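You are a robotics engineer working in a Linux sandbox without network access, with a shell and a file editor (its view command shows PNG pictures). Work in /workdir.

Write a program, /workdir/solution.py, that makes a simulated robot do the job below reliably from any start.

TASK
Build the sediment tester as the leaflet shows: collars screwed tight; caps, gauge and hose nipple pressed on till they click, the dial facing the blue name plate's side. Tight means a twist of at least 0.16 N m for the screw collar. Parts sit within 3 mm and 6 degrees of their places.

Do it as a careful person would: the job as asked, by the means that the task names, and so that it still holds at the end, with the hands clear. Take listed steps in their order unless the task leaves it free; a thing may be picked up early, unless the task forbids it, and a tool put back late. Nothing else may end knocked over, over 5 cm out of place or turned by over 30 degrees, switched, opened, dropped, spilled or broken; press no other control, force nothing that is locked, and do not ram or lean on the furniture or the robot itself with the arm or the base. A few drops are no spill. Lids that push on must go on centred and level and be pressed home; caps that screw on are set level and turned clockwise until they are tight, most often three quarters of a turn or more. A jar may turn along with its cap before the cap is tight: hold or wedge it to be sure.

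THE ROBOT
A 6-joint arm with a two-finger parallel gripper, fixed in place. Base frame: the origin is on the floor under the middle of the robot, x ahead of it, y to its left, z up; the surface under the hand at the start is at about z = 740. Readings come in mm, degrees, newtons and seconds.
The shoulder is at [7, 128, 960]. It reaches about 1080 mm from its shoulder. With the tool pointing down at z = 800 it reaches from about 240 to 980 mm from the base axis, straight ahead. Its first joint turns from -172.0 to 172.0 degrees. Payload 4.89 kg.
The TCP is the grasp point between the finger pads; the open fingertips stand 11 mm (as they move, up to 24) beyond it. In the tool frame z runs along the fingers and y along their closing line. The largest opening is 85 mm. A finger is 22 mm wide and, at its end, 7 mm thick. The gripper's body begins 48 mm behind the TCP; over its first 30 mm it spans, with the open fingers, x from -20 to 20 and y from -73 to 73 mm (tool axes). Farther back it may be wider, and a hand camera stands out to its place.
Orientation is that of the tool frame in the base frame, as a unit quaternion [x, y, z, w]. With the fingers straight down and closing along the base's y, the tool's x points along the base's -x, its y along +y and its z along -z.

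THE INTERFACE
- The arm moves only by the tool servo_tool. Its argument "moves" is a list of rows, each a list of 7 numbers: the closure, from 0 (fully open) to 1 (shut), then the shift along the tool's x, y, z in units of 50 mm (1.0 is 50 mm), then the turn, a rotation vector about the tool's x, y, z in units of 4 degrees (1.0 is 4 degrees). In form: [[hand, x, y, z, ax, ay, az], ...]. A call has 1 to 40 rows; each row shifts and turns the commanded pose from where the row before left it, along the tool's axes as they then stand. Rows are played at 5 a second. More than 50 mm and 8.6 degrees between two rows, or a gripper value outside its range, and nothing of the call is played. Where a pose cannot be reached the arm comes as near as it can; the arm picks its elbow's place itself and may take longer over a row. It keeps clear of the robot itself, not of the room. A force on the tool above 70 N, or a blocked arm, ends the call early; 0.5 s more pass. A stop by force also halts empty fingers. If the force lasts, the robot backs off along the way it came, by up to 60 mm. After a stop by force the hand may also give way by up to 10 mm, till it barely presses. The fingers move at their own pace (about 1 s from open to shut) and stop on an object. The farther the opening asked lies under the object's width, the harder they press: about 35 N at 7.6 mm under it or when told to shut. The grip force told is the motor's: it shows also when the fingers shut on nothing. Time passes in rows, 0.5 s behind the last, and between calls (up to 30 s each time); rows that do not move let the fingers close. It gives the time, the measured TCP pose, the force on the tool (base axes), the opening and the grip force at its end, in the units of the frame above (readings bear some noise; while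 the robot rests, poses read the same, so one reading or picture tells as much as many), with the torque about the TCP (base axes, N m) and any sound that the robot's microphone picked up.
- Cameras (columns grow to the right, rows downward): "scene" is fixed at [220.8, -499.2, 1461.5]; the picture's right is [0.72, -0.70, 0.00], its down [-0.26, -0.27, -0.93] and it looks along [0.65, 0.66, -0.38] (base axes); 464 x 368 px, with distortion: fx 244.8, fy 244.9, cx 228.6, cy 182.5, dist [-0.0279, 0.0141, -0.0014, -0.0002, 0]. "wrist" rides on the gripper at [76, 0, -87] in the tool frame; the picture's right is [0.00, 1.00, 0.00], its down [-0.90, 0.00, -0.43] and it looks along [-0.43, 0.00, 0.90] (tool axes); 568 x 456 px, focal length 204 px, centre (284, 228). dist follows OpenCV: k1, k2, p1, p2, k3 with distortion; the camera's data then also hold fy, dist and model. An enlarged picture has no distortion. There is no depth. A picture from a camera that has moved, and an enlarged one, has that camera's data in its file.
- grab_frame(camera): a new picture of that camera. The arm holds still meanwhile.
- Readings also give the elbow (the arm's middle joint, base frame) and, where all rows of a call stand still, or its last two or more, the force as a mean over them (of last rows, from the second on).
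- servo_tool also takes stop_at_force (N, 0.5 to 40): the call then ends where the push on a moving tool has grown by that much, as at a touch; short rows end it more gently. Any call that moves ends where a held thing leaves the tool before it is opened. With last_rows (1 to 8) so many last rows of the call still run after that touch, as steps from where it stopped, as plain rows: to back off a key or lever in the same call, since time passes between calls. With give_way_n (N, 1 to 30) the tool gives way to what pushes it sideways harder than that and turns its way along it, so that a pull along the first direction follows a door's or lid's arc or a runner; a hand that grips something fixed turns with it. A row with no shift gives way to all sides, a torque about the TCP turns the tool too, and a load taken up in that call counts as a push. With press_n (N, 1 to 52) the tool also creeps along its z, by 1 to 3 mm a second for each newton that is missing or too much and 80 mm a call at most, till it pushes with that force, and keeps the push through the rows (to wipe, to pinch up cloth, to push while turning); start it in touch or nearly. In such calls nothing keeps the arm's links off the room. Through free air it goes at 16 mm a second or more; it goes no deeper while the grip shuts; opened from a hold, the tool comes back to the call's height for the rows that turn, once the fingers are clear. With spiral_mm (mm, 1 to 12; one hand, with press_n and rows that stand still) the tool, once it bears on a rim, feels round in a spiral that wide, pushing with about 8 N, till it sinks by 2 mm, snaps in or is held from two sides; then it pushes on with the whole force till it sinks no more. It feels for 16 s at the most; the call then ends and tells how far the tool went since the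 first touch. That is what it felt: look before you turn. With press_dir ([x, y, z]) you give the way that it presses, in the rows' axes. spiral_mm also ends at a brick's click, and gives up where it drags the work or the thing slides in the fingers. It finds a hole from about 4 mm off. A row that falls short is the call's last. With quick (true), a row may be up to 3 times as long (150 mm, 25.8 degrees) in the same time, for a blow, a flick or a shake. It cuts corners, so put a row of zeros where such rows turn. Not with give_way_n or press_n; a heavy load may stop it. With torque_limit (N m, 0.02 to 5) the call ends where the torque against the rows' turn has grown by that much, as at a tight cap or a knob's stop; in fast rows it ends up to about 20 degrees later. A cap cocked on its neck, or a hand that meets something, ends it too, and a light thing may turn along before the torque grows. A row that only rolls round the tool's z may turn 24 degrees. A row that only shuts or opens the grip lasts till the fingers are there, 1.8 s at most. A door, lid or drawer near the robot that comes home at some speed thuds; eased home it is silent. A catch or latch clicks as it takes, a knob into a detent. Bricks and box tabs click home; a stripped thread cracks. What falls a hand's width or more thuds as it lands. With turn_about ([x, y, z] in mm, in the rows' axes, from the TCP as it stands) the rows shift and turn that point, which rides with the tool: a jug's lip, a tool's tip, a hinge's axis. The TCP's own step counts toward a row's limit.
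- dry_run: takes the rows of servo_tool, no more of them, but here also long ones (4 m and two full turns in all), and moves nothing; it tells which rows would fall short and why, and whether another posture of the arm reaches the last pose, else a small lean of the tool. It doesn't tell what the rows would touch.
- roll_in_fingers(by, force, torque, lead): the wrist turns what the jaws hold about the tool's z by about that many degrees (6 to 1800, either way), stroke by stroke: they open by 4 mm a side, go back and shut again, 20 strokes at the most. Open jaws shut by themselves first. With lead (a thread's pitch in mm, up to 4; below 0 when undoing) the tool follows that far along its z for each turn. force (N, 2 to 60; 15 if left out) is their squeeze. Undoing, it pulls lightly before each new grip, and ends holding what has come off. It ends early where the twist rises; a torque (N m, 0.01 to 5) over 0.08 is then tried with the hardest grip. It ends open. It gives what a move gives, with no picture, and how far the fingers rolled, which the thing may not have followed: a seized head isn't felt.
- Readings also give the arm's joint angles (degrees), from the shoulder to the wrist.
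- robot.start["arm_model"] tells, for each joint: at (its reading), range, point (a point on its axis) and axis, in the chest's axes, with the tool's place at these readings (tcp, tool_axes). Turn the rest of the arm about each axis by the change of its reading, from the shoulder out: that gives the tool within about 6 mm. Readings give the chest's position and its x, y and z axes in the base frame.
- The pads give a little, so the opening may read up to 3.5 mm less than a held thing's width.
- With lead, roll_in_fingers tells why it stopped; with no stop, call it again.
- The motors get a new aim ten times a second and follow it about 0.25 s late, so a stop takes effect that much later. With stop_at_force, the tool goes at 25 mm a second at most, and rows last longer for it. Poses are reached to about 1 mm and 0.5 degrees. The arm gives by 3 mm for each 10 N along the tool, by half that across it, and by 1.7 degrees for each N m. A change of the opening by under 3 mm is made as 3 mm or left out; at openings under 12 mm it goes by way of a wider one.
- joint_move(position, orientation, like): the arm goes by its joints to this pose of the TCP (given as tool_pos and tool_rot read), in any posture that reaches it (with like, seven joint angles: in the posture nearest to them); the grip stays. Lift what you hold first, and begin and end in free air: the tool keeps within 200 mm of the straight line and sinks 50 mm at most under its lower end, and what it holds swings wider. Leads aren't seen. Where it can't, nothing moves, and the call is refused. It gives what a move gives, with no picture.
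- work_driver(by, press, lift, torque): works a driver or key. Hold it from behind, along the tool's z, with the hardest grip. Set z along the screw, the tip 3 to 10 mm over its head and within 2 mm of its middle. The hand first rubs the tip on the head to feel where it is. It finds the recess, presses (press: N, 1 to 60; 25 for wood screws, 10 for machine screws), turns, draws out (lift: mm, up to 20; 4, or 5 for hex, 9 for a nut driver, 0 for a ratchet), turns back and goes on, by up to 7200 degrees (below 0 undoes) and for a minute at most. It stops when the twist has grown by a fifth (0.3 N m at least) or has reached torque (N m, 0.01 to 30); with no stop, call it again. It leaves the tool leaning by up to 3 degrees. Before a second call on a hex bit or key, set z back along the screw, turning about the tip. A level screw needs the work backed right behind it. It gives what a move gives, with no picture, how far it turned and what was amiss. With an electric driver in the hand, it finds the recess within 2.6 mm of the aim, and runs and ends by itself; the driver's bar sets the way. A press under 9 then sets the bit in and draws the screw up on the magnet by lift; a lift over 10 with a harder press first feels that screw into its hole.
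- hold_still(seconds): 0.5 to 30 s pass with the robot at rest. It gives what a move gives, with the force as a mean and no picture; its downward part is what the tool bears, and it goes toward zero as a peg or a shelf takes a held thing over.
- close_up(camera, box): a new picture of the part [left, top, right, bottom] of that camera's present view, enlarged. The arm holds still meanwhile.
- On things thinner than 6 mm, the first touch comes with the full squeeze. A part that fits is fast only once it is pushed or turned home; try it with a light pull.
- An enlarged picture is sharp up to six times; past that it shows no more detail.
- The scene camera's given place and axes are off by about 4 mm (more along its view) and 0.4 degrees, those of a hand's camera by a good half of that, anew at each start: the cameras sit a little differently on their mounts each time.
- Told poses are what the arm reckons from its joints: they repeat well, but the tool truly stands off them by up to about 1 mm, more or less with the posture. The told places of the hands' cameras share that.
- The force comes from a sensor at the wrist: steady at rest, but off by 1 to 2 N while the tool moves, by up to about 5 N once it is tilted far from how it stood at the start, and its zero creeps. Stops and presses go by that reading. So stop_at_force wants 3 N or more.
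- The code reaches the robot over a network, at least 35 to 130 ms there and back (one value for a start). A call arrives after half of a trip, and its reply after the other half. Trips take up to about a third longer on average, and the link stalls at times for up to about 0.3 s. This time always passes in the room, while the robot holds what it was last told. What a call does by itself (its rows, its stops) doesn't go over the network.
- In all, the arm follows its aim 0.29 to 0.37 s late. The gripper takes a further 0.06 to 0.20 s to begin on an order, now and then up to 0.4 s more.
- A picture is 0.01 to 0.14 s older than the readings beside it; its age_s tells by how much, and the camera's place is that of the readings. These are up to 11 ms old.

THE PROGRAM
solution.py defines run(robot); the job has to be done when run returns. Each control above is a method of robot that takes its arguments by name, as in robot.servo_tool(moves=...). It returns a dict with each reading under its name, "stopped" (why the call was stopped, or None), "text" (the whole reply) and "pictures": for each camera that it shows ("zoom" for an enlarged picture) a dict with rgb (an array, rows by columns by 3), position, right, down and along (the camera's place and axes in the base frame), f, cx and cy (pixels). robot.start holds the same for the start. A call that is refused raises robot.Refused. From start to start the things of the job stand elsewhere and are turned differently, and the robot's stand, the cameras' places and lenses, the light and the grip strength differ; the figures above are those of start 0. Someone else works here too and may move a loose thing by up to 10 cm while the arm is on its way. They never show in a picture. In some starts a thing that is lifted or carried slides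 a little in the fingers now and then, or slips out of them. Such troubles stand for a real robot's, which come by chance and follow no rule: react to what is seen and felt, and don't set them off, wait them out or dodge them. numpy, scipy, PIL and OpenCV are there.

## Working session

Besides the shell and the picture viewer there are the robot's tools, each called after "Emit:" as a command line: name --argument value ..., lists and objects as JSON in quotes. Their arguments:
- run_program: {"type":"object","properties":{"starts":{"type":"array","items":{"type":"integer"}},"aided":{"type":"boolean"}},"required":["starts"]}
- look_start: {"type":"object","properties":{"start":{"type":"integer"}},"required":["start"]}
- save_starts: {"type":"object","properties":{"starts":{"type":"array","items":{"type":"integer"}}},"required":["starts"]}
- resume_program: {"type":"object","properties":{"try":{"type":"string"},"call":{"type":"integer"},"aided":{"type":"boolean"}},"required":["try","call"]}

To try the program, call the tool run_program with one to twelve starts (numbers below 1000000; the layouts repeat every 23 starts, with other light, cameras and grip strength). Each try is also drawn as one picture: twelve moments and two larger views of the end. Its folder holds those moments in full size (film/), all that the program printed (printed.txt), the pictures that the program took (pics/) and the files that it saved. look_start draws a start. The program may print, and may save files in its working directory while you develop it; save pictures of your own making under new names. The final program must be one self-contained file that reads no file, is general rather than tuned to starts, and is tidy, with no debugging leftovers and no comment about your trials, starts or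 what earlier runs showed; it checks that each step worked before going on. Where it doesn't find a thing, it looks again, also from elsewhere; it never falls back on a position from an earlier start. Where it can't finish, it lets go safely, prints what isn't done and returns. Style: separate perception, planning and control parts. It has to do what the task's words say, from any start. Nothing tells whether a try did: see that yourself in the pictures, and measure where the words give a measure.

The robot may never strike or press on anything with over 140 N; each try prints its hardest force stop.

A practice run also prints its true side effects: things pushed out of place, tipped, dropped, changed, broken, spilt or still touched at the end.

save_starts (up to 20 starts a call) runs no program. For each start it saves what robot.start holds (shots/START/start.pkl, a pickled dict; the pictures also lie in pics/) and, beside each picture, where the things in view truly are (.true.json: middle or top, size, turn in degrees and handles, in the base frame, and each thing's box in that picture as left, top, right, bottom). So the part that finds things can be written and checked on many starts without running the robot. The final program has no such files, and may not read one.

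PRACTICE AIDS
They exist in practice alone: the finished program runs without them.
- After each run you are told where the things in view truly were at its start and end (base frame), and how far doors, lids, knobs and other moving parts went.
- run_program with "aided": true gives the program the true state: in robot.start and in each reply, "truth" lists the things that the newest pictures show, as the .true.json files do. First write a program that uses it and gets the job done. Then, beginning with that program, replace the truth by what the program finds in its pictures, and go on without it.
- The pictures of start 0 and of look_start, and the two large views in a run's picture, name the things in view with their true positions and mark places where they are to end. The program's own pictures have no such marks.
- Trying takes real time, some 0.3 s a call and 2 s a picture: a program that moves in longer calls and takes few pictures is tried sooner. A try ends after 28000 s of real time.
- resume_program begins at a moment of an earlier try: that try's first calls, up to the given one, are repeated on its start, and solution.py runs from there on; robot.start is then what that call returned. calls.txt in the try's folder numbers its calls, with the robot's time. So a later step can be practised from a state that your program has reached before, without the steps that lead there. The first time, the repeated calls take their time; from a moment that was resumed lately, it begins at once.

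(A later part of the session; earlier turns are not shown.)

```bash
cd /workdir && ls -la src dev && wc -l src/*.py
```

```text
dev:
total 80
drwxr-xr-x  2 agent agent 4096 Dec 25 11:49 .
drwxr-xr-x 10 agent agent 4096 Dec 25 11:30 ..
-rw-r--r--  1 agent agent 2917 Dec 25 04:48 base.py
-rw-r--r--  1 agent agent 2883 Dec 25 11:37 bench_feat.py
-rw-r--r--  1 agent agent 1538 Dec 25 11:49 bench_id.py
-rw-r--r--  1 agent agent 1920 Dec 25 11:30 bench_make.py
-rw-r--r--  1 agent agent 1532 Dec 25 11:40 bench_truth.py
-rw-r--r--  1 agent agent 7834 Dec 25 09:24 debug.py
-rw-r--r--  1 agent agent 2436 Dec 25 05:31 exp.py
-rw-r--r--  1 agent agent 1107 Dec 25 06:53 idv.py
-rwxr-xr-x  1 agent agent  445 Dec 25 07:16 lg.sh
-rw-r--r--  1 agent agent 3157 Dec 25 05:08 meas.py
-rw-r--r--  1 agent agent  651 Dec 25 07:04 mk.py
-rw-r--r--  1 agent agent  471 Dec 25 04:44 mont.py
-rw-r--r--  1 agent agent 1950 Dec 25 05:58 off.py
-rw-r--r--  1 agent agent 1654 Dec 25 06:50 plan.py
-rw-r--r--  1 agent agent  625 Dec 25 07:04 reid.py
-rw-r--r--  1 agent agent  174 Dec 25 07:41 sub.py
-rw-r--r--  1 agent agent  313 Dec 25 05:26 sv.py

src:
total 140
drwxr-xr-x  2 agent agent  4096 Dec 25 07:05 .
drwxr-xr-x 10 agent agent  4096 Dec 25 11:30 ..
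-rw-r--r--  1 agent agent  2934 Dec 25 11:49 00_geometry.py
-rw-r--r--  1 agent agent 18038 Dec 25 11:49 10_models.py
-rw-r--r--  1 agent agent  1698 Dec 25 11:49 15_hand.py
-rw-r--r--  1 agent agent 13631 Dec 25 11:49 20_fit.py
-rw-r--r--  1 agent agent 24838 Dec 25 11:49 30_search.py
-rw-r--r--  1 agent agent 16775 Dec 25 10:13 40_plan.py
-rw-r--r--  1 agent agent  8975 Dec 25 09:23 50_arm.py
-rw-r--r--  1 agent agent  9562 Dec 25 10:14 60_survey.py
-rw-r--r--  1 agent agent 15968 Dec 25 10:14 70_job.py
   107 src/00_geometry.py
   373 src/10_models.py
    35 src/15_hand.py
   253 src/20_fit.py
   462 src/30_search.py
   311 src/40_plan.py
   191 src/50_arm.py
   172 src/60_survey.py
   340 src/70_job.py
  2244 total
```

```bash
cd /workdir && cat src/00*.py src/10*.py src/15*.py
```

```text
"""Assembles the milk sediment tester as its leaflet shows.

Sections: geometry, part models, perception, planning, control, the job.
Lengths are in mm, angles in degrees, poses are 4 x 4 matrices in the base frame.
"""
import copy
import functools
import itertools

import cv2
import numpy as np
from scipy.optimize import least_squares
from scipy.spatial.transform import Rotation

# =============================================================================
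# Geometry
# =============================================================================

X, Y, Z = np.eye(3)


def unit(v):
    v = np.asarray(v, float)
    return v / np.maximum(np.linalg.norm(v, axis=-1, keepdims=True), 1e-12)


def norm(v):
    return float(np.linalg.norm(v))


def frame(position=(0, 0, 0), rotation=None):
    pose = np.eye(4)
    pose[:3, 3] = position
    if rotation is not None:
        pose[:3, :3] = rotation
    return pose


def turn(axis, degrees):
    """The pose that turns about an axis through the origin."""
    return frame(rotation=Rotation.from_rotvec(unit(axis) * np.radians(degrees)).as_matrix())


def inverse(pose):
    return frame(-pose[:3, :3].T @ pose[:3, 3], pose[:3, :3].T)


def carry(pose, points):
    return np.asarray(points, float) @ pose[:3, :3].T + pose[:3, 3]


def shifted(pose, shift):
    return frame(pose[:3, 3] + shift, pose[:3, :3])


def placed(pose, position):
    return frame(position, pose[:3, :3])


def heading(degrees):
    return np.array([np.cos(np.radians(degrees)), np.sin(np.radians(degrees)), 0.0])


def bearing(v):
    return float(np.degrees(np.arctan2(v[1], v[0])))


def wrap(degrees):
    return (degrees + 180.0) % 360.0 - 180.0


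def angle_between(a, b):
    return float(np.degrees(np.arccos(np.clip(unit(a) @ unit(b), -1, 1))))


def flat(v):
    return np.array([v[0], v[1], 0.0])


def ray_at(ray, height):
    """The point at a height of a ray that is given as (eye, direction)."""
    eye, way = ray
    return eye + way * (height - eye[2]) / way[2]


def rotation_between(a, b):
    """Rotation vector (degrees, in a's axes) that takes pose a's axes to pose b's."""
    return Rotation.from_matrix(a[:3, :3].T @ b[:3, :3]).as_rotvec(degrees=True)


def blend(a, b, share):
    step = Rotation.from_rotvec(rotation_between(a, b) * share, degrees=True).as_matrix()
    return frame(a[:3, 3] + share * (b[:3, 3] - a[:3, 3]), a[:3, :3] @ step)


def with_axis(position, z_axis, x_hint=X):
    """The pose with the given z axis whose x axis lies nearest to the hint."""
    z = unit(z_axis)
    if norm(np.cross(z, x_hint)) < 1e-3:
        x_hint = Y if abs(z[1]) < 0.9 else Z
    y = unit(np.cross(z, x_hint))
    return frame(position, np.column_stack([np.cross(y, z), y, z]))


def tool_down(position, yaw, lean=0.0):
    """Fingers down and the camera facing along yaw; lean swings the fingertips that way."""
    return frame(position) @ turn(Z, yaw) @ turn(Y, 180 - lean)


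# =============================================================================
# Part models
# =============================================================================

class Solid:
    """A body of revolution about z, given by its closed (radius, height) profile.

    rings are the profile corners that show as edges, walls the profile sides that show as outlines.
    """

    def __init__(self, profile, rings=(), walls=(), pose=None):
        self.profile = np.array(profile, float)
        self.rings, self.walls = rings, walls
        self.pose = np.eye(4) if pose is None else pose
        self.low = self.profile[:, 1].min()
        grid = np.round((self.profile - [0, self.low]) * 10).astype(np.int32) + [5, 5]
        section = np.zeros((grid[:, 1].max() + 6, grid[:, 0].max() + 6), np.uint8)
        cv2.fillPoly(section, [grid], 1)
        section[:, :6] = section[:, 6:7]
        self.section = cv2.erode(section, np.ones((5, 5), np.uint8), borderType=cv2.BORDER_REPLICATE) > 0

    def moved(self, pose):
        solid = copy.copy(self)
        solid.pose = pose @ self.pose
        return solid

    def contains(self, points):
        local = carry(inverse(self.pose), points)
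        col = (np.hypot(local[..., 0], local[..., 1]) * 10 + 5.5).astype(int)
        row = np.floor((local[..., 2] - self.low) * 10 + 5.5).astype(int)
        rows, cols = self.section.shape
        return self.section[np.clip(row, 0, rows - 1), np.minimum(col, cols - 1)]

    def edges(self, eye, spacing):
        """Points and tangents of the edges that may show from the eye."""
        eye = carry(inverse(self.pose), eye)
        points, tangents = [np.zeros((0, 3))], [np.zeros((0, 3))]
        for r, z in self.profile[list(self.rings)]:
            a = np.linspace(0, 2 * np.pi, max(12, int(2 * np.pi * r / spacing)), endpoint=False)
            points.append(np.column_stack([r * np.cos(a), r * np.sin(a), np.full_like(a, z)]))
            tangents.append(np.column_stack([-np.sin(a), np.cos(a), 0 * a]))
        for i in self.walls:
            (r0, z0), (r1, z1) = self.profile[i], self.profile[i + 1]
            cosine = (r0 + (eye[2] - z0) * (r1 - r0) / (z1 - z0)) / max(np.hypot(*eye[:2]), 1e-6)
            if abs(cosine) >= 1:
                continue
            count = max(2, int(abs(z1 - z0) / spacing))
            share = ((np.arange(count) + 0.5) / count)[:, None]
            for sign in (-1, 1):
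                out = heading(bearing(eye) + sign * np.degrees(np.arccos(cosine)))
                a, b = r0 * out + z0 * Z, r1 * out + z1 * Z
                points.append(a + share * (b - a))
                tangents.append(np.tile(unit(b - a), (count, 1)))
        return carry(self.pose, np.vstack(points)), np.vstack(tangents) @ self.pose[:3, :3].T

    def surface(self, spacing):
        """Points spread over the body's skin."""
        points = []
        for a, b in zip(self.profile[:-1], self.profile[1:]):
            for r, z in np.linspace(a, b, int(norm(b - a) / spacing) + 2)[:-1]:
                t = np.linspace(0, 2 * np.pi, 4 * int(np.pi * r / spacing / 2) + 4, endpoint=False)
                points.append(np.column_stack([r * np.cos(t), r * np.sin(t), np.full_like(t, z)]))
        return carry(self.pose, np.vstack(points))


class Model:
    """A rigid thing's looks: solids, straight edges, rings of dark dots as (radius, height), cores that only hide."""

    def __init__(self, solids, lines=(), dots=(), cores=()):
        self.solids, self.cores, self.dots = list(solids), list(cores), np.array(dots, float).reshape(-1, 2)
        self.lines = [np.array(line, float) for line in lines]
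        self.skin = np.vstack([s.surface(3.0) for s in self.solids] + self.lines)
        self.middle = (self.skin.min(0) + self.skin.max(0)) / 2
        self.span = 2 * float(np.linalg.norm(self.skin - self.middle, axis=1).max())

    def contains(self, points):
        inside = np.zeros(points.shape[:-1], bool)
        for solid in self.solids + self.cores:
            inside |= solid.contains(points)
        return inside

    def edges(self, eye, spacing):
        found = [s.edges(eye, spacing) for s in self.solids]
        for a, b in self.lines:
            count = max(2, int(norm(b - a) / spacing / 1.5))
            share = ((np.arange(count) + 0.5) / count)[:, None]
            found.append((a + share * (b - a), np.tile(unit(b - a), (count, 1))))
        return np.vstack([f[0] for f in found]), np.vstack([f[1] for f in found])


def rectangle(x0, x1, y0, y1, z):
    corners = [(x0, y0, z), (x1, y0, z), (x1, y1, z), (x0, y1, z)]
    return [(corners[i], corners[(i + 1) % 4]) for i in range(4)]


class Block:
    """The room that something takes up: a box, or a cylinder about z, given by its half sizes."""

    def __init__(self, pose, half, is_round=False):
        self.pose, self.half, self.is_round = pose, np.array(half, float), is_round
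        self.to_local = inverse(pose)
        self.extent = np.abs(pose[:3, :3]) @ (self.half[[0, 0, 1]] if is_round else self.half)

    def moved(self, pose):
        return Block(pose @ self.pose, self.half, self.is_round)

    def distance(self, points):
        local = np.abs(carry(self.to_local, points))
        if self.is_round:
            local = np.stack([np.hypot(local[..., 0], local[..., 1]), local[..., 2]], -1)
        over = local - self.half
        return np.linalg.norm(np.maximum(over, 0), axis=-1) + np.minimum(over.max(-1), 0)

    def contains(self, points):
        return self.distance(points) < -0.4

    def corners(self):
        if self.is_round:
            foot = [self.half[0] * heading(a) for a in range(0, 360, 15)]
        else:
            foot = [self.half * (x, y, 0) for x in (-1, 1) for y in (-1, 1)]
        return carry(self.pose, [point + side * self.half[-1] * Z for point in foot for side in (-1, 1)])


def cylinder(radius, z0, z1, pose=np.eye(4)):
    return Block(pose @ frame((0, 0, (z0 + z1) / 2)), (radius, (z1 - z0) / 2), True)


def box(length, width, z0, z1, x=0.0):
    return Block(frame((x, 0, (z0 + z1) / 2)), (length / 2, width / 2, (z1 - z0) / 2))


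class Grip:
    """Where the jaws can close on a part: across a centre, on two lines of contact of some half length.

    bites tell how far the fingertips may go beyond the centre; cost ranks the grips of one part.
    """

    def __init__(self, centre, closing, width, line, half, bites, cost=0.0):
        self.centre, self.closing, self.width = np.array(centre, float), closing, width
        self.line, self.half, self.bites, self.cost = line, half, bites, cost

    def tools(self):
        """The tool's poses in the part's frame, with their costs."""
        for side, pitch in itertools.product((1, -1), np.arange(0, 360, 7.5)):
            axes = with_axis(self.centre, side * self.closing, Z) @ turn(Z, pitch) @ turn(X, 90)
            contact = np.linspace(-self.half, self.half, 21)[:, None] * (self.line @ axes[:3, :3])
            for (rank, bite), offset in itertools.product(enumerate(self.bites), (0, -5, 5)):
                on_pad = (np.abs(contact[:, 0] - offset) < 10) & (contact[:, 2] < bite - 1.5) & (contact[:, 2] > bite - 36)
                overlap = 2 * self.half * on_pad.mean()
                if overlap >= min(3.0, 1.9 * self.half):
                    yield (axes @ frame((offset, 0, bite - fingertip(self.width))),
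                           self.cost + 8 / min(overlap, 20) + 0.1 * rank + 0.15 * abs(offset))


class Nip:
    """A grip for a thin disc on a flat top. The fingers' ends are bevelled, so they lean and catch it with a corner.

    The corners stop just short of the top; the last of that way is gone by feel.
    """

    def __init__(self, width):
        self.width = width

    def tools(self):
        for side, (lean, cost) in itertools.product((1, -1), ((48, 5), (42, 8), (54, 5), (35, 11))):
            yield tool_down(2 * Z, 0, side * lean) @ frame((-11 * side, 0, -fingertip(self.width))), cost


class Face:
    """A round, flat face of a part that is either plain or has dark marks on it; the pose's z points out of it."""

    def __init__(self, pose, radius, marked):
        grid = np.mgrid[-radius:radius:1.1, -radius:radius:1.1, 0:1].reshape(3, -1).T
        self.points, self.normal, self.marked = carry(pose, grid[np.linalg.norm(grid, axis=1) < radius]), pose[:3, 2], marked


class Kind:
    """A kind of thing: its looks, the room it takes, its grips and the ways it comes to rest.

    tilts are the angles (about its x) at which it lies on a flat top, perch is its height in its place on a board.
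    """

    def __init__(self, name, model, blocks, colour=None, count=1, grips=(), tilts=(), perch=None, faces=(), is_round=True):
        self.name, self.model, self.blocks, self.colour, self.count = name, model, blocks, colour, count
        self.grips, self.perch, self.faces, self.is_round = grips, perch, faces, is_round
        self.top = float(model.skin[:, 2].max())
        self.rests = [self.set_down(turn(X, tilt)) for tilt in tilts]
        self.spins = np.array([turn(Z, a) for a in range(0, 360, 15 if is_round else 360)])

    def set_down(self, pose):
        """The pose, raised or lowered till the thing's lowest point is at height 0."""
        return shifted(pose, -carry(pose, self.model.skin)[:, 2].min() * Z)


def board(name, length, width):
    top, foot = (rectangle(-length / 2, length / 2, -width / 2, width / 2, z) for z in (BOARD_TOP, 0))
    block = box(length, width, 0, BOARD_TOP)
    return Kind(name, Model([], top + foot, cores=[block]), [block], is_round=False)


# Each part has z along its axis, pointing up once it is fitted. Its origin is the middle
# of the face that it is fitted by, or of the shoulder above its stem.
SUPPORT = Kind(
    "pad support",
    Model([Solid([(0, -14), (4.5, -14), (6, -12.5), (6, 0), (19, 0), (19, 10.4), (17.1, 10.4), (16.3, 9.2), (16.3, 8.9),
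                  (0, 8.9)], rings=(1, 4, 5, 6), walls=(2, 4))], dots=[(3.4 * ring, 8.9) for ring in range(5)]),
    [cylinder(19, 0, 10.4), cylinder(6, -14, 0)], "grey", 3, tilts=(0, 44, 90, 180), perch=0,
    faces=[Face(frame(8.9 * Z), 13, True)],
    grips=[Grip((0, 0, 5.2), Y, 38, Z, 5.2, (6, 3, 1))])
PAD = Kind(
    "cotton pad", Model([Solid([(0, 0), (15.95, 0), (15.95, 2), (0, 2)], rings=(1, 2))]),
    [cylinder(16, 0, 2)], "white", 3, tilts=(0,), perch=10, faces=[Face(frame(2 * Z), 13, False)],
    grips=[Grip((0, 0, 1), Y, 32, Z, 1, (3.5,)), Nip(32)])
FUNNEL = Kind(
    "filter funnel",
    Model([Solid([(19.6, 0), (22, 0), (22, 9), (16.5, 9), (16.5, 75), (14.4, 75), (14.4, 5), (19.6, 5)],
                 rings=(1, 2, 4, 5), walls=(1, 3))]),
    [cylinder(22, 0, 9), cylinder(16.5, 9, 75)], "amber", 3, tilts=(0, 94.8, 180),
    grips=[Grip((0, 0, 54), Y, 33, Z, 20, (12, 7)), Grip((0, 0, 38), Y, 33, Z, 20, (9, 4), 0.5)])
COLLAR = Kind(
    "screw collar",
    Model([Solid([(22.6, 0), (27.8, 0), (27.8, 26.5), (27, 27.5), (17.25, 27.5), (17.25, 24.5), (22.6, 24.5)],
                 rings=(0, 1, 3, 4), walls=(1,))]),
    [cylinder(27.8, 0, 27.5)], "blue", 3, tilts=(0, 90, 180),
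    grips=[Grip((0, 0, 17), Y, 55.5, Z, 10, (7, 3, -1, -3))])
CAP = Kind(
    "dust cap",
    Model([Solid([(17, 0), (20, 0), (20, 11), (19, 12), (0, 12), (0, 8), (17, 8)], rings=(0, 1, 2, 3), walls=(1,))]),
    [cylinder(20, 0, 12)], "green", 3, tilts=(0, 90, 180),
    grips=[Grip((0, 0, 6), Y, 40, Z, 5, (6, 3, 0))])
NIPPLE = Kind(
    "hose nipple",
    Model([Solid([(0, -10.4), (2.6, -10.4), (4, -8.9), (4, 0), (9, 0), (9, 13.9), (5.6, 13.9), (4, 20.9), (5.6, 20.9),
                  (4, 27.9), (5.6, 27.9), (4, 34.8), (0, 34.8)], rings=(1, 4, 5, 8, 10, 11), walls=(2, 4, 6, 8, 10))]),
    [cylinder(9, 0, 14), cylinder(4, -11, 0), cylinder(5.6, 14, 35)], "white", tilts=(90,),
    grips=[Grip((0, 0, 7), Y, 18, Z, 7, (6, 4, 2)), Grip((0, 0, 29), Y, 11.2, Z, 4, (5,), 4)]
    + [Grip((0, 0, 12), carry(turn(Y, skew), Z), 45.5, Y, 3, (6,), 4 + abs(skew) / 5) for skew in (0, -12, 12, -24, 24)])
# The gauge's dial looks along its -y.
DIAL = frame((0, 0, 31.7)) @ turn(X, 90)
NUT = [7.5 * heading(30 + 60 * i) for i in range(6)]
CASE = Solid([(0, -9), (18.8, -9), (19.8, -8.2), (19.8, 8.2), (18.8, 9), (0, 9)], rings=(2, 3), walls=(2,), pose=DIAL)
STEM = Model([Solid([(0, -11), (2.8, -11), (4, -9.8), (4, 0), (6.5, 0), (6.5, 13), (0, 13)], rings=(1,), walls=(2,))],
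             [(c, c + 12 * Z) for c in NUT] + [(NUT[i - 1], NUT[i]) for i in range(6)], cores=[CASE])
GAUGE_BODY = Model([CASE])
GAUGE = Kind(
    "vacuum gauge", Model([CASE] + STEM.solids, STEM.lines),
    [cylinder(20, -9, 9, DIAL), cylinder(8, 0, 12), cylinder(4, -11, 0)], "grey", tilts=(90, -90), is_round=False,
    faces=[Face(DIAL @ frame(9 * Z), 15, True), Face(DIAL @ turn(X, 180) @ frame(9 * Z), 15, False)],
    grips=[Grip(DIAL[:3, 3], carry(turn(Y, a), X), 40, Y, 7.5, (6, 4, 2)) for a in range(0, 360, 15)]
    + [Grip(DIAL[:3, 3], side * Y, 18, Z, 15, (8,)) for side in (-1, 1)]
    + [Grip((0, 0, 5), X, 14, Z, 5, (6, 4), 3), Grip((0, 0, 20.3), Z, 62.6, Y, 3, (6,), 5)])
PARTS = (SUPPORT, PAD, FUNNEL, COLLAR, CAP, GAUGE, NIPPLE)

BENCH_HEIGHT, BOARD_TOP = 740.0, 20.0
PAD_BOARD, FUNNEL_BOARD = board("pad board", 218, 210), board("funnel board", 250, 210)
PEDESTAL = Kind("pedestal", Model([Solid([(0, -10), (9, -10), (9, 0), (0, 0)])]), [cylinder(9, -10, 0)])

# The manifold has its origin on the bench, x toward the pump port and the name plate on the -y side.
STATIONS = [frame((x, 0, 80)) for x in (0, -90, 90)]
PORTS = {GAUGE: frame((-158, 0, 58)), NIPPLE: frame((158, 0, 58))}
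PLATE_TOP = 8.0
BOSS_PROFILE = [(0, -30), (9, -30), (9, -22), (22, -18), (22, -2), (20.5, 0), (7.8, 0), (6.7, -1.05), (6.7, -15), (0, -15)]
PORT_PROFILE = [(0, -15), (9.5, -15), (9.5, 0), (5.5, 0), (4.5, -1.1), (4.5, -12), (0, -12)]
BOSS = Kind("station", Model([Solid(BOSS_PROFILE, rings=(4, 5, 6, 7))]), [])
PORT = Kind("port", Model([Solid(PORT_PROFILE, rings=(2, 3, 4))]), [])
PIPE = cylinder(14, -178, 178, frame((0, 0, 34)) @ turn(Y, 90))
MANIFOLD = Kind(
    "manifold",
    Model([Solid(BOSS_PROFILE, rings=(4, 7), pose=pose) for pose in STATIONS]
          + [Solid(PORT_PROFILE, rings=(2, 4), pose=pose) for pose in PORTS.values()],
          rectangle(-180, 180, -45, 45, PLATE_TOP), cores=[PIPE]),
    [box(360, 90, 0, PLATE_TOP), PIPE] + [box(14, 36, 0, 36, x) for x in (-135, 135)]
    + [cylinder(22, -40, 0, pose) for pose in STATIONS] + [cylinder(9.5, -20, 0, pose) for pose in PORTS.values()],
    is_round=False)
NAME_PLATE = np.array([(x, y, PLATE_TOP) for x in range(-90, 91, 4) for y in (-39, -35, -31)], float)
BOARDS = (PAD_BOARD, FUNNEL_BOARD)
FIXTURES = (*BOARDS, MANIFOLD)


class Thing:
    """Something on the bench, where it was last seen. seat is the place in the tester that it has taken.

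    A propped part does not lie in one of its kind's rests; a trusted one has been found twice at the same place.
    """

    def __init__(self, kind, pose, propped=False):
        self.kind, self.pose, self.seat = kind, pose, None
        self.propped, self.trusted = propped, False

    @property
    def middle(self):
        return carry(self.pose, self.kind.model.middle)

    @property
    def top(self):
        return carry(self.pose, self.kind.top * Z)

    @property
    def tilt(self):
        return angle_between(self.pose[:3, 2], Z)

    @property
    def blocks(self):
        return [block.moved(self.pose) for block in self.kind.blocks]


class Fitting:
    """How a kind of part goes in. It sits on a base, at a height over that one's origin.

    Measured up from there: where it clears the base and where the close fit begins.
    """

    def __init__(self, base, height, clear, entry):
        self.base, self.height, self.clear, self.entry = base, height, clear, entry


# In the leaflet's order. A pad is let go where the fingertips meet the support's rim; a collar, on top of its thread.
FITTINGS = {SUPPORT: Fitting(BOSS, 0, 14, 14), PAD: Fitting(SUPPORT, 8.9, 1, 1), FUNNEL: Fitting(SUPPORT, 5.3, 5.5, 5.5),
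            COLLAR: Fitting(FUNNEL, -7.3, 82.5, 58), CAP: Fitting(FUNNEL, 66.7, 8.3, 8.3),
            GAUGE: Fitting(PORT, 0, 11, 11), NIPPLE: Fitting(PORT, 0, 11, 11)}
PUSH_FITS, PAD_DROP = (CAP, GAUGE, NIPPLE), 6.5


class Seat:
    """The place of one part. stack holds, by kind, the station or port and what has been put on it."""

    def __init__(self, kind, stack):
        self.kind, self.stack, self.fitting = kind, stack, FITTINGS[kind]
        self.done, self.tries = False, 0

    @property
    def part(self):
        return self.stack.get(self.kind)

    @property
    def site(self):
        return next(iter(self.stack.values()))

    @property
    def base(self):
        return self.stack[self.fitting.base]

    @property
    def pose(self):
        return placed(self.site.pose, self.base.top + (self.fitting.height - self.base.kind.top) * Z)

    @property
    def release(self):
        """The pose in which the part is let go."""
        return shifted(self.pose, PAD_DROP * (self.kind is PAD) * Z)

    @property
    def is_ready(self):
        return self.part is None and self.fitting.base in self.stack

    def holds(self, thing):
        """Whether a part sits in this seat well enough to be fastened there."""
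        return (thing.kind is self.kind and norm(thing.pose[:2, 3] - self.site.pose[:2, 3]) < 3 and thing.tilt < 6
                and abs(thing.pose[2, 3] - self.pose[2, 3]) < 4 + 4 * (self.kind is COLLAR)
                and (self.kind.is_round or angle_between(thing.pose[:3, 0], self.pose[:3, 0]) < 32))

    def vacate(self):
        self.stack.pop(self.kind).seat, self.done = None, False


def seats_on(manifold):
    """All seats in the order in which they are filled."""
    stations = [{BOSS: Thing(BOSS, manifold.pose @ pose)} for pose in STATIONS]
    ports = {kind: [{PORT: Thing(PORT, manifold.pose @ pose)}] for kind, pose in PORTS.items()}
    return [Seat(kind, stack) for kind in FITTINGS for stack in ports.get(kind, stations)]


def fingertip(opening):
    """How far the fingertips stand beyond the TCP."""
    return float(np.interp(opening, (0, 18.3, 32.4, 42.3, 56.4, 64.5, 85.2), (23.8, 23.9, 23.0, 21.8, 19.4, 17.5, 10.5)))


def hand_boxes(opening):
    """The gripper as boxes (low corner, high corner) in the tool frame."""
    tip, half = fingertip(opening), opening / 2
    finger = [((-11, half, tip - 38), (11, half + 7.5, tip)),
              ((-12, half + 6, tip - 22), (12, half + 12, tip - 9)),
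              ((-14, half + 6, tip - 50), (14, half + 19, tip - 22)),
              ((-20, half + 2, tip - 58), (20, half + 22, tip - 39)),
              ((-20, min(half, 0.5 * half + 6), -55), (20, 0.45 * half + 54, tip - 54))]
    boxes = [((-20, -0.3 * half - 60, -85), (20, 0.3 * half + 60, -PALM))]
    for (x0, y0, z0), (x1, y1, z1) in finger:
        boxes += [((x0, y0, z0), (x1, y1, z1)), ((x0, -y1, z0), (x1, -y0, z1))]
    return np.array(boxes, float)


PALM, EYE = 47.6, np.array([76.0, 0.0, -87.0])
WRIST_BOXES = np.array([((-42, -42, -290), (42, 42, -75)), ((-54, -25, -112), (-30, 25, -73)),
                        ((40, -14, -118), (92, 14, -70))], float)


@functools.lru_cache(maxsize=None)
def hand_skin(opening, spacing):
    """Points on the hand with its camera, closest together at the fingertips."""
    points = []
    for low, high in np.concatenate([hand_boxes(opening), WRIST_BOXES]):
        counts = np.ceil((high - low) / (spacing * (1 if high[2] > 0 else 2 if high[2] > -60 else 4))).astype(int)
        grid = np.indices(counts + 1).reshape(3, -1).T
        points.append(low + (high - low) * grid[((grid == 0) | (grid == counts)).any(1)] / counts)
    return np.vstack(points)
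```

```bash
cd /workdir && cat src/20*.py
```

```text
# =============================================================================
# Perception
# =============================================================================

FAN = 12


class View:
    """One picture with its camera's pose (x right, y down, z along the view).

    hiders are the models, with their poses, of what the hand carried in front of the camera.
    """

    def __init__(self, rgb, pose, f, cx, cy, tool=None, opening=85.0):
        self.rgb, self.pose, self.f = rgb, pose, f
        self.centre = np.array([cx, cy]) - 0.5
        self.tool, self.opening, self.hiders = tool, opening, []
        self.eye = pose[:3, 3]
        self.size = np.array(rgb.shape[1::-1])
        self.smooth = cv2.GaussianBlur(rgb.astype(np.float32), (0, 0), 0.9)
        self._slopes, self._edge_maps = {}, {}

    def project(self, points):
        local = carry(inverse(self.pose), points)
        return self.f * local[..., :2] / np.maximum(local[..., 2:], 1.0) + self.centre

    def rays(self, pixels):
        xy = (np.asarray(pixels, float) - self.centre) / self.f
        return np.concatenate([xy, np.ones_like(xy[..., :1])], -1) @ self.pose[:3, :3].T

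    def at_height(self, pixels, z):
        rays = self.rays(pixels)
        return self.eye + rays * (z - self.eye[2]) / np.minimum(rays[..., 2:], -1e-3)

    def scale(self, point):
        """Pixels to the millimetre at a point."""
        return self.f / max((point - self.eye) @ self.pose[:3, 2], 1.0)

    def shows(self, pixels, border=2):
        return ((pixels >= border) & (pixels <= self.size - 1 - border)).all(-1)

    def sample(self, pixels, image=None):
        pixels = np.asarray(pixels, np.float32)
        grid = pixels if pixels.ndim == 3 else pixels[None]
        values = cv2.remap(self.smooth if image is None else image, grid[..., 0], grid[..., 1], cv2.INTER_LINEAR,
                           borderMode=cv2.BORDER_REPLICATE)
        return values if pixels.ndim == 3 else values[0]

    def slopes(self, blur):
        """Brightness slopes of the three colours along x and y, on a square-root scale."""
        if blur not in self._slopes:
            tone = cv2.GaussianBlur(np.sqrt(self.rgb.astype(np.float32) + 10) * 22, (0, 0), blur)
            self._slopes[blur] = [cv2.Sobel(tone, cv2.CV_32F, dx, 1 - dx, scale=blur / 8) for dx in (1, 0)]
        return self._slopes[blur]

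    def edge_strength(self, pixels, normals, blur):
        """How much of an edge runs across the normals at the pixels (a grid of rows by columns)."""
        gx, gy = (self.sample(pixels, g) for g in self.slopes(blur))
        nx, ny = normals[:, None, 0:1], normals[:, None, 1:2]
        across = np.sqrt(((gx * nx + gy * ny) ** 2).mean(-1))
        along = np.sqrt(((gy * nx - gx * ny) ** 2).mean(-1))
        return np.maximum(across - along, 0)

    def crisp(self):
        """The strength of each pixel's edge, less the slopes of soft shadows, and twice its normal's angle."""
        fine, soft = (np.sqrt(sum(g ** 2 for g in self.slopes(blur)).mean(2)) / blur for blur in (1.0, 3.0))
        gx, gy = self.slopes(1.0)
        return np.maximum(fine - soft, 0), np.arctan2((2 * gx * gy).sum(2), (gx ** 2 - gy ** 2).sum(2))

    def edge_maps(self, play):
        """For each of a fan of normals, how clear an edge lies within play pixels of each pixel, from 0 to 1."""
        if play not in self._edge_maps:
            strength, angle = self.crisp
            disc, maps = cv2.getStructuringElement(cv2.MORPH_ELLIPSE, (2 * play + 1,) * 2), []
            for way in np.arange(FAN) * 2 * np.pi / FAN:
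                edges = strength / (strength + 1.5) * np.maximum(np.cos(angle - way), 0) ** 2
                maps.append(cv2.GaussianBlur(cv2.dilate(edges.astype(np.float32), disc), (0, 0), 0.6 + 0.5 * play))
            self._edge_maps[play] = np.pad(np.array(maps)[:, 1:-1, 1:-1], ((0, 0), (1, 1), (1, 1)))
        return self._edge_maps[play]

    def behind_hand(self, points):
        """Which points the gripper hides."""
        if self.tool is None:
            return np.zeros(points.shape[:-1], bool)
        to_tool = inverse(self.tool)
        eye, local = carry(to_tool, self.eye), carry(to_tool, points)
        hidden = np.zeros(local.shape[:-1], bool)
        for low, high in hand_boxes(self.opening):
            with np.errstate(divide="ignore", invalid="ignore"):
                t0, t1 = (low - eye) / (local - eye), (high - eye) / (local - eye)
            enter, leave = np.minimum(t0, t1).max(-1), np.maximum(t0, t1).min(-1)
            hidden |= (enter < leave) & (enter < 1) & (leave > 0)
        return hidden

    def covered(self):
        """The mask of the pixels that the gripper covers."""
        grid = np.stack(np.meshgrid(*(np.arange(2, n, 4) for n in self.size)), -1)
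        mask = cv2.dilate(self.behind_hand(self.eye + 300 * self.rays(grid)).astype(np.uint8), np.ones((5, 5), np.uint8))
        return cv2.resize(mask, tuple(int(n) for n in self.size), interpolation=cv2.INTER_NEAREST) > 0


class Fit:
    """A model's pose in pictures; support is the share of its edges that the pictures bear out."""

    def __init__(self, pose, support, dots=0):
        self.pose, self.support, self.dots = pose, support, dots


RAY_STEPS = np.concatenate([np.arange(0.7, 12, 0.7), np.arange(12, 90, 1.8)])


def in_sight(view, model, pose, points, blockers):
    """Which of a model's points the view shows, past the hand, the model itself and other (model, pose) pairs."""
    world = carry(pose, points)
    shown = view.shows(view.project(world), 4) & ~view.behind_hand(world)
    sight = points[shown, None] + RAY_STEPS[:, None] * unit(carry(inverse(pose), view.eye) - points[shown])[:, None]
    hidden = model.contains(sight).any(1)
    for other, other_pose in [*blockers, *view.hiders]:
        hidden |= other.contains(carry(inverse(other_pose) @ pose, sight)).any(1)
    shown[shown] = ~hidden
    return shown


def visible_edges(view, model, pose, blockers=()):
    """Model-frame points of the edges that the view shows, with their normals in the picture."""
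    spacing = float(np.clip(7 / view.scale(pose[:3, 3]), 0.6, 4))
    points, tangents = model.edges(carry(inverse(pose), view.eye), spacing)
    shown = in_sight(view, model, pose, points, blockers)
    points, tangents = points[shown], tangents[shown]
    along = unit(view.project(carry(pose, points + 0.1 * tangents)) - view.project(carry(pose, points)))
    return points, along[:, ::-1] * [-1, 1]


def match_edges(view, pixels, normals, reach):
    """Offset along each normal to the likeliest edge within reach, and that edge's strength."""
    offsets = np.linspace(-reach - 1, reach + 1, int(4 * min(reach + 1, 12)) + 1)
    blur = 1.0 if reach < 8 else 1.8
    strength = view.edge_strength(pixels[:, None] + offsets[:, None] * normals[:, None], normals, blur)
    before, middle, after = strength[:, :-2], strength[:, 1:-1], strength[:, 2:]
    merit = np.where((middle >= before) & (middle > after), middle ** 0.5 * np.exp(-(offsets[1:-1] / reach) ** 2), 0)
    best = merit.argmax(1)
    before, middle, after = (a[np.arange(len(best)), best] for a in (before, middle, after))
    fraction = np.clip(0.5 * (after - before) / np.maximum(2 * middle - before - after, 1e-6), -0.5, 0.5)
    return offsets[1:-1][best] + fraction * (offsets[1] - offsets[0]), np.where(merit.max(1) > 0, middle, 0)


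def dark_marks(view, scale, floor=10):
    """How much darker than their surroundings the pixels of narrow marks are, from 0 to 1."""
    grey = view.smooth.mean(2)
    size = 2 * int(1.4 * scale) + 3
    around = cv2.morphologyEx(grey, cv2.MORPH_CLOSE, cv2.getStructuringElement(cv2.MORPH_ELLIPSE, (size, size)))
    return (around - grey) / (around + floor)


def find_dots(view, scale):
    """Centres of the dark specks that have the size of a screen's holes."""
    depth = dark_marks(view, scale)
    _, _, stats, centres = cv2.connectedComponentsWithStats((depth > (0.3 if scale > 2.5 else 0.15)).astype(np.uint8))
    area, extent = stats[1:, 4] / scale ** 2, stats[1:, 2:4].max(1) / scale
    return centres[1:][(area > 0.35) & (area < 5.5) & (extent < 3.4)]


def match_dots(view, model, pose, dots):
    """Each dot with the nearest point of the model's rings: points, picture normals and offsets."""
    to_model = inverse(pose)
    eye, rays = carry(to_model, view.eye), view.rays(dots) @ to_model[:3, :3].T
    if not len(dots) or not len(model.dots) or eye[2] < model.dots[0, 1] + 10:
        return np.zeros((0, 3)), np.zeros((0, 2)), np.zeros(0)
    height = model.dots[0, 1]
    spots = (eye + rays * (height - eye[2]) / rays[:, 2:]) * [1, 1, 0]
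    gaps = np.abs(np.linalg.norm(spots, axis=1)[:, None] - model.dots[:, 0])
    keep = gaps.min(1) < 1.6
    outward = unit(spots[keep])
    points = outward * model.dots[gaps.argmin(1)[keep], :1] + height * Z
    pixels = view.project(carry(pose, points))
    normals = unit(view.project(carry(pose, points + 0.1 * np.cross(Z, outward))) - pixels)[:, ::-1] * [-1, 1]
    return points, normals, ((dots[keep] - pixels) * normals).sum(1)


def best_shift(view, model, pose, shifts, step, blockers=()):
    """The pose, moved by that one of the shifts (step mm apart) at which its edges fit best, and its merit."""
    points, normals = visible_edges(view, model, pose, blockers)
    if len(points) < 10:
        return pose, 0.0
    pick = slice(None, None, max(1, len(points) // 130))
    ways = np.round(np.arctan2(normals[pick, 1], normals[pick, 0]) * FAN / np.pi).astype(int) % FAN
    weights = 1 / np.sqrt(np.bincount(ways)[ways] + 2)
    pixels = np.clip(view.project(carry(pose, points[pick])[:, None] + shifts) + 0.5, 0, view.size - 1).astype(int)
    maps = view.edge_maps(min(int(0.5 * step * view.scale(pose[:3, 3])), 4))
    merit = weights @ maps[ways[:, None], pixels[..., 1], pixels[..., 0]] / weights.sum()
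    return shifted(pose, shifts[merit.argmax()]), float(merit.max())


def slide_to_edges(view, model, pose, reach, blockers=(), normal=None, steps=14):
    """The pose, slid across the view (or in the plane with this normal) to where its edges fit best, and its merit."""
    plane = with_axis((0, 0, 0), pose[:3, 3] - view.eye if normal is None else normal)
    step = max(reach / steps, 1 / view.scale(pose[:3, 3]))
    ticks = np.arange(-int(reach / step), int(reach / step) + 1) * step
    shifts = (ticks[:, None, None] * plane[:3, 0] + ticks[:, None] * plane[:3, 1]).reshape(-1, 3)
    return best_shift(view, model, pose, shifts, step, blockers)


def fit_model(views, model, pose, spread, axes=None, blockers=(), reach=1.2, anchor=None, pivot=(0, 0, 0)):
    """Pulls the model's edges onto those of the pictures.

    spread tells how far the model may shift (mm) and turn (degrees, about the pivot) from the anchor
    pose along and about the given axes; reach is how far (mm) edges are looked for at first.
    """
    axes = np.eye(3) if axes is None else axes[:3, :3]
    anchor = pose if anchor is None else anchor
    stiffness = 1 / np.concatenate([spread[:3], np.radians(spread[3:])]) ** 2
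    dots = [find_dots(v, v.scale(pose[:3, 3])) if len(model.dots) else None for v in views]
    borne, total, dot_count = 0, 0, 0
    for share in (1, 0.7, 0.45, 0.25, 0, 0):
        centre = carry(pose, pivot)
        rows, gaps, weights, widths = [], [], [], []
        borne, total, dot_count = 0, 0, 0
        for view, specks in zip(views, dots):
            span = max(2.0, share * reach * view.scale(centre))
            points, normals = visible_edges(view, model, pose, blockers)
            if len(points) < 5:
                continue
            gap, strength = match_edges(view, view.project(carry(pose, points)), normals, span)
            weight = np.clip((strength - 0.5) / 4, 0, 1)
            borne, total = borne + int(((strength > 0.9) & (np.abs(gap) < 1.5)).sum()), total + len(gap)
            if specks is not None and share < 0.5:
                more, more_normals, more_gap = match_dots(view, model, pose, specks)
                points, normals = np.vstack([points, more]), np.vstack([normals, more_normals])
                gap, weight = np.concatenate([gap, more_gap]), np.concatenate([weight, np.full(len(more), 4.0)])
                dot_count += int((np.abs(more_gap) < max(1.0, 0.3 * view.scale(centre))).sum())
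            world = carry(pose, points)
            pixels = view.project(world)
            pull = np.stack([((view.project(world + 0.01 * a) - pixels) * normals).sum(1) * 100 for a in np.eye(3)], 1)
            rows.append(np.hstack([pull @ axes, np.cross(world - centre, pull) @ axes]))
            gaps.append(gap)
            weights.append(weight)
            widths.append(np.full(len(gap), max(0.6, span / 3)))
        if not rows:
            break
        rows, gaps, weights, widths = np.vstack(rows), *map(np.concatenate, (gaps, weights, widths))
        drift = np.concatenate([(centre - carry(anchor, pivot)) @ axes,
                                Rotation.from_matrix(pose[:3, :3] @ anchor[:3, :3].T).as_rotvec() @ axes])
        step = np.zeros(6)
        for _ in range(6):
            w = weights / (1 + ((gaps - rows @ step) / widths) ** 2) / (8 * widths ** 2)
            step = np.linalg.solve(rows.T @ (w[:, None] * rows) + np.diag(stiffness), rows.T @ (w * gaps) - stiffness * drift)
        swing = frame(rotation=Rotation.from_rotvec(axes @ step[3:]).as_matrix())
        pose = frame(centre + axes @ step[:3]) @ swing @ frame(-centre) @ pose
    return Fit(pose, borne / max(total, 30), dot_count)
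```

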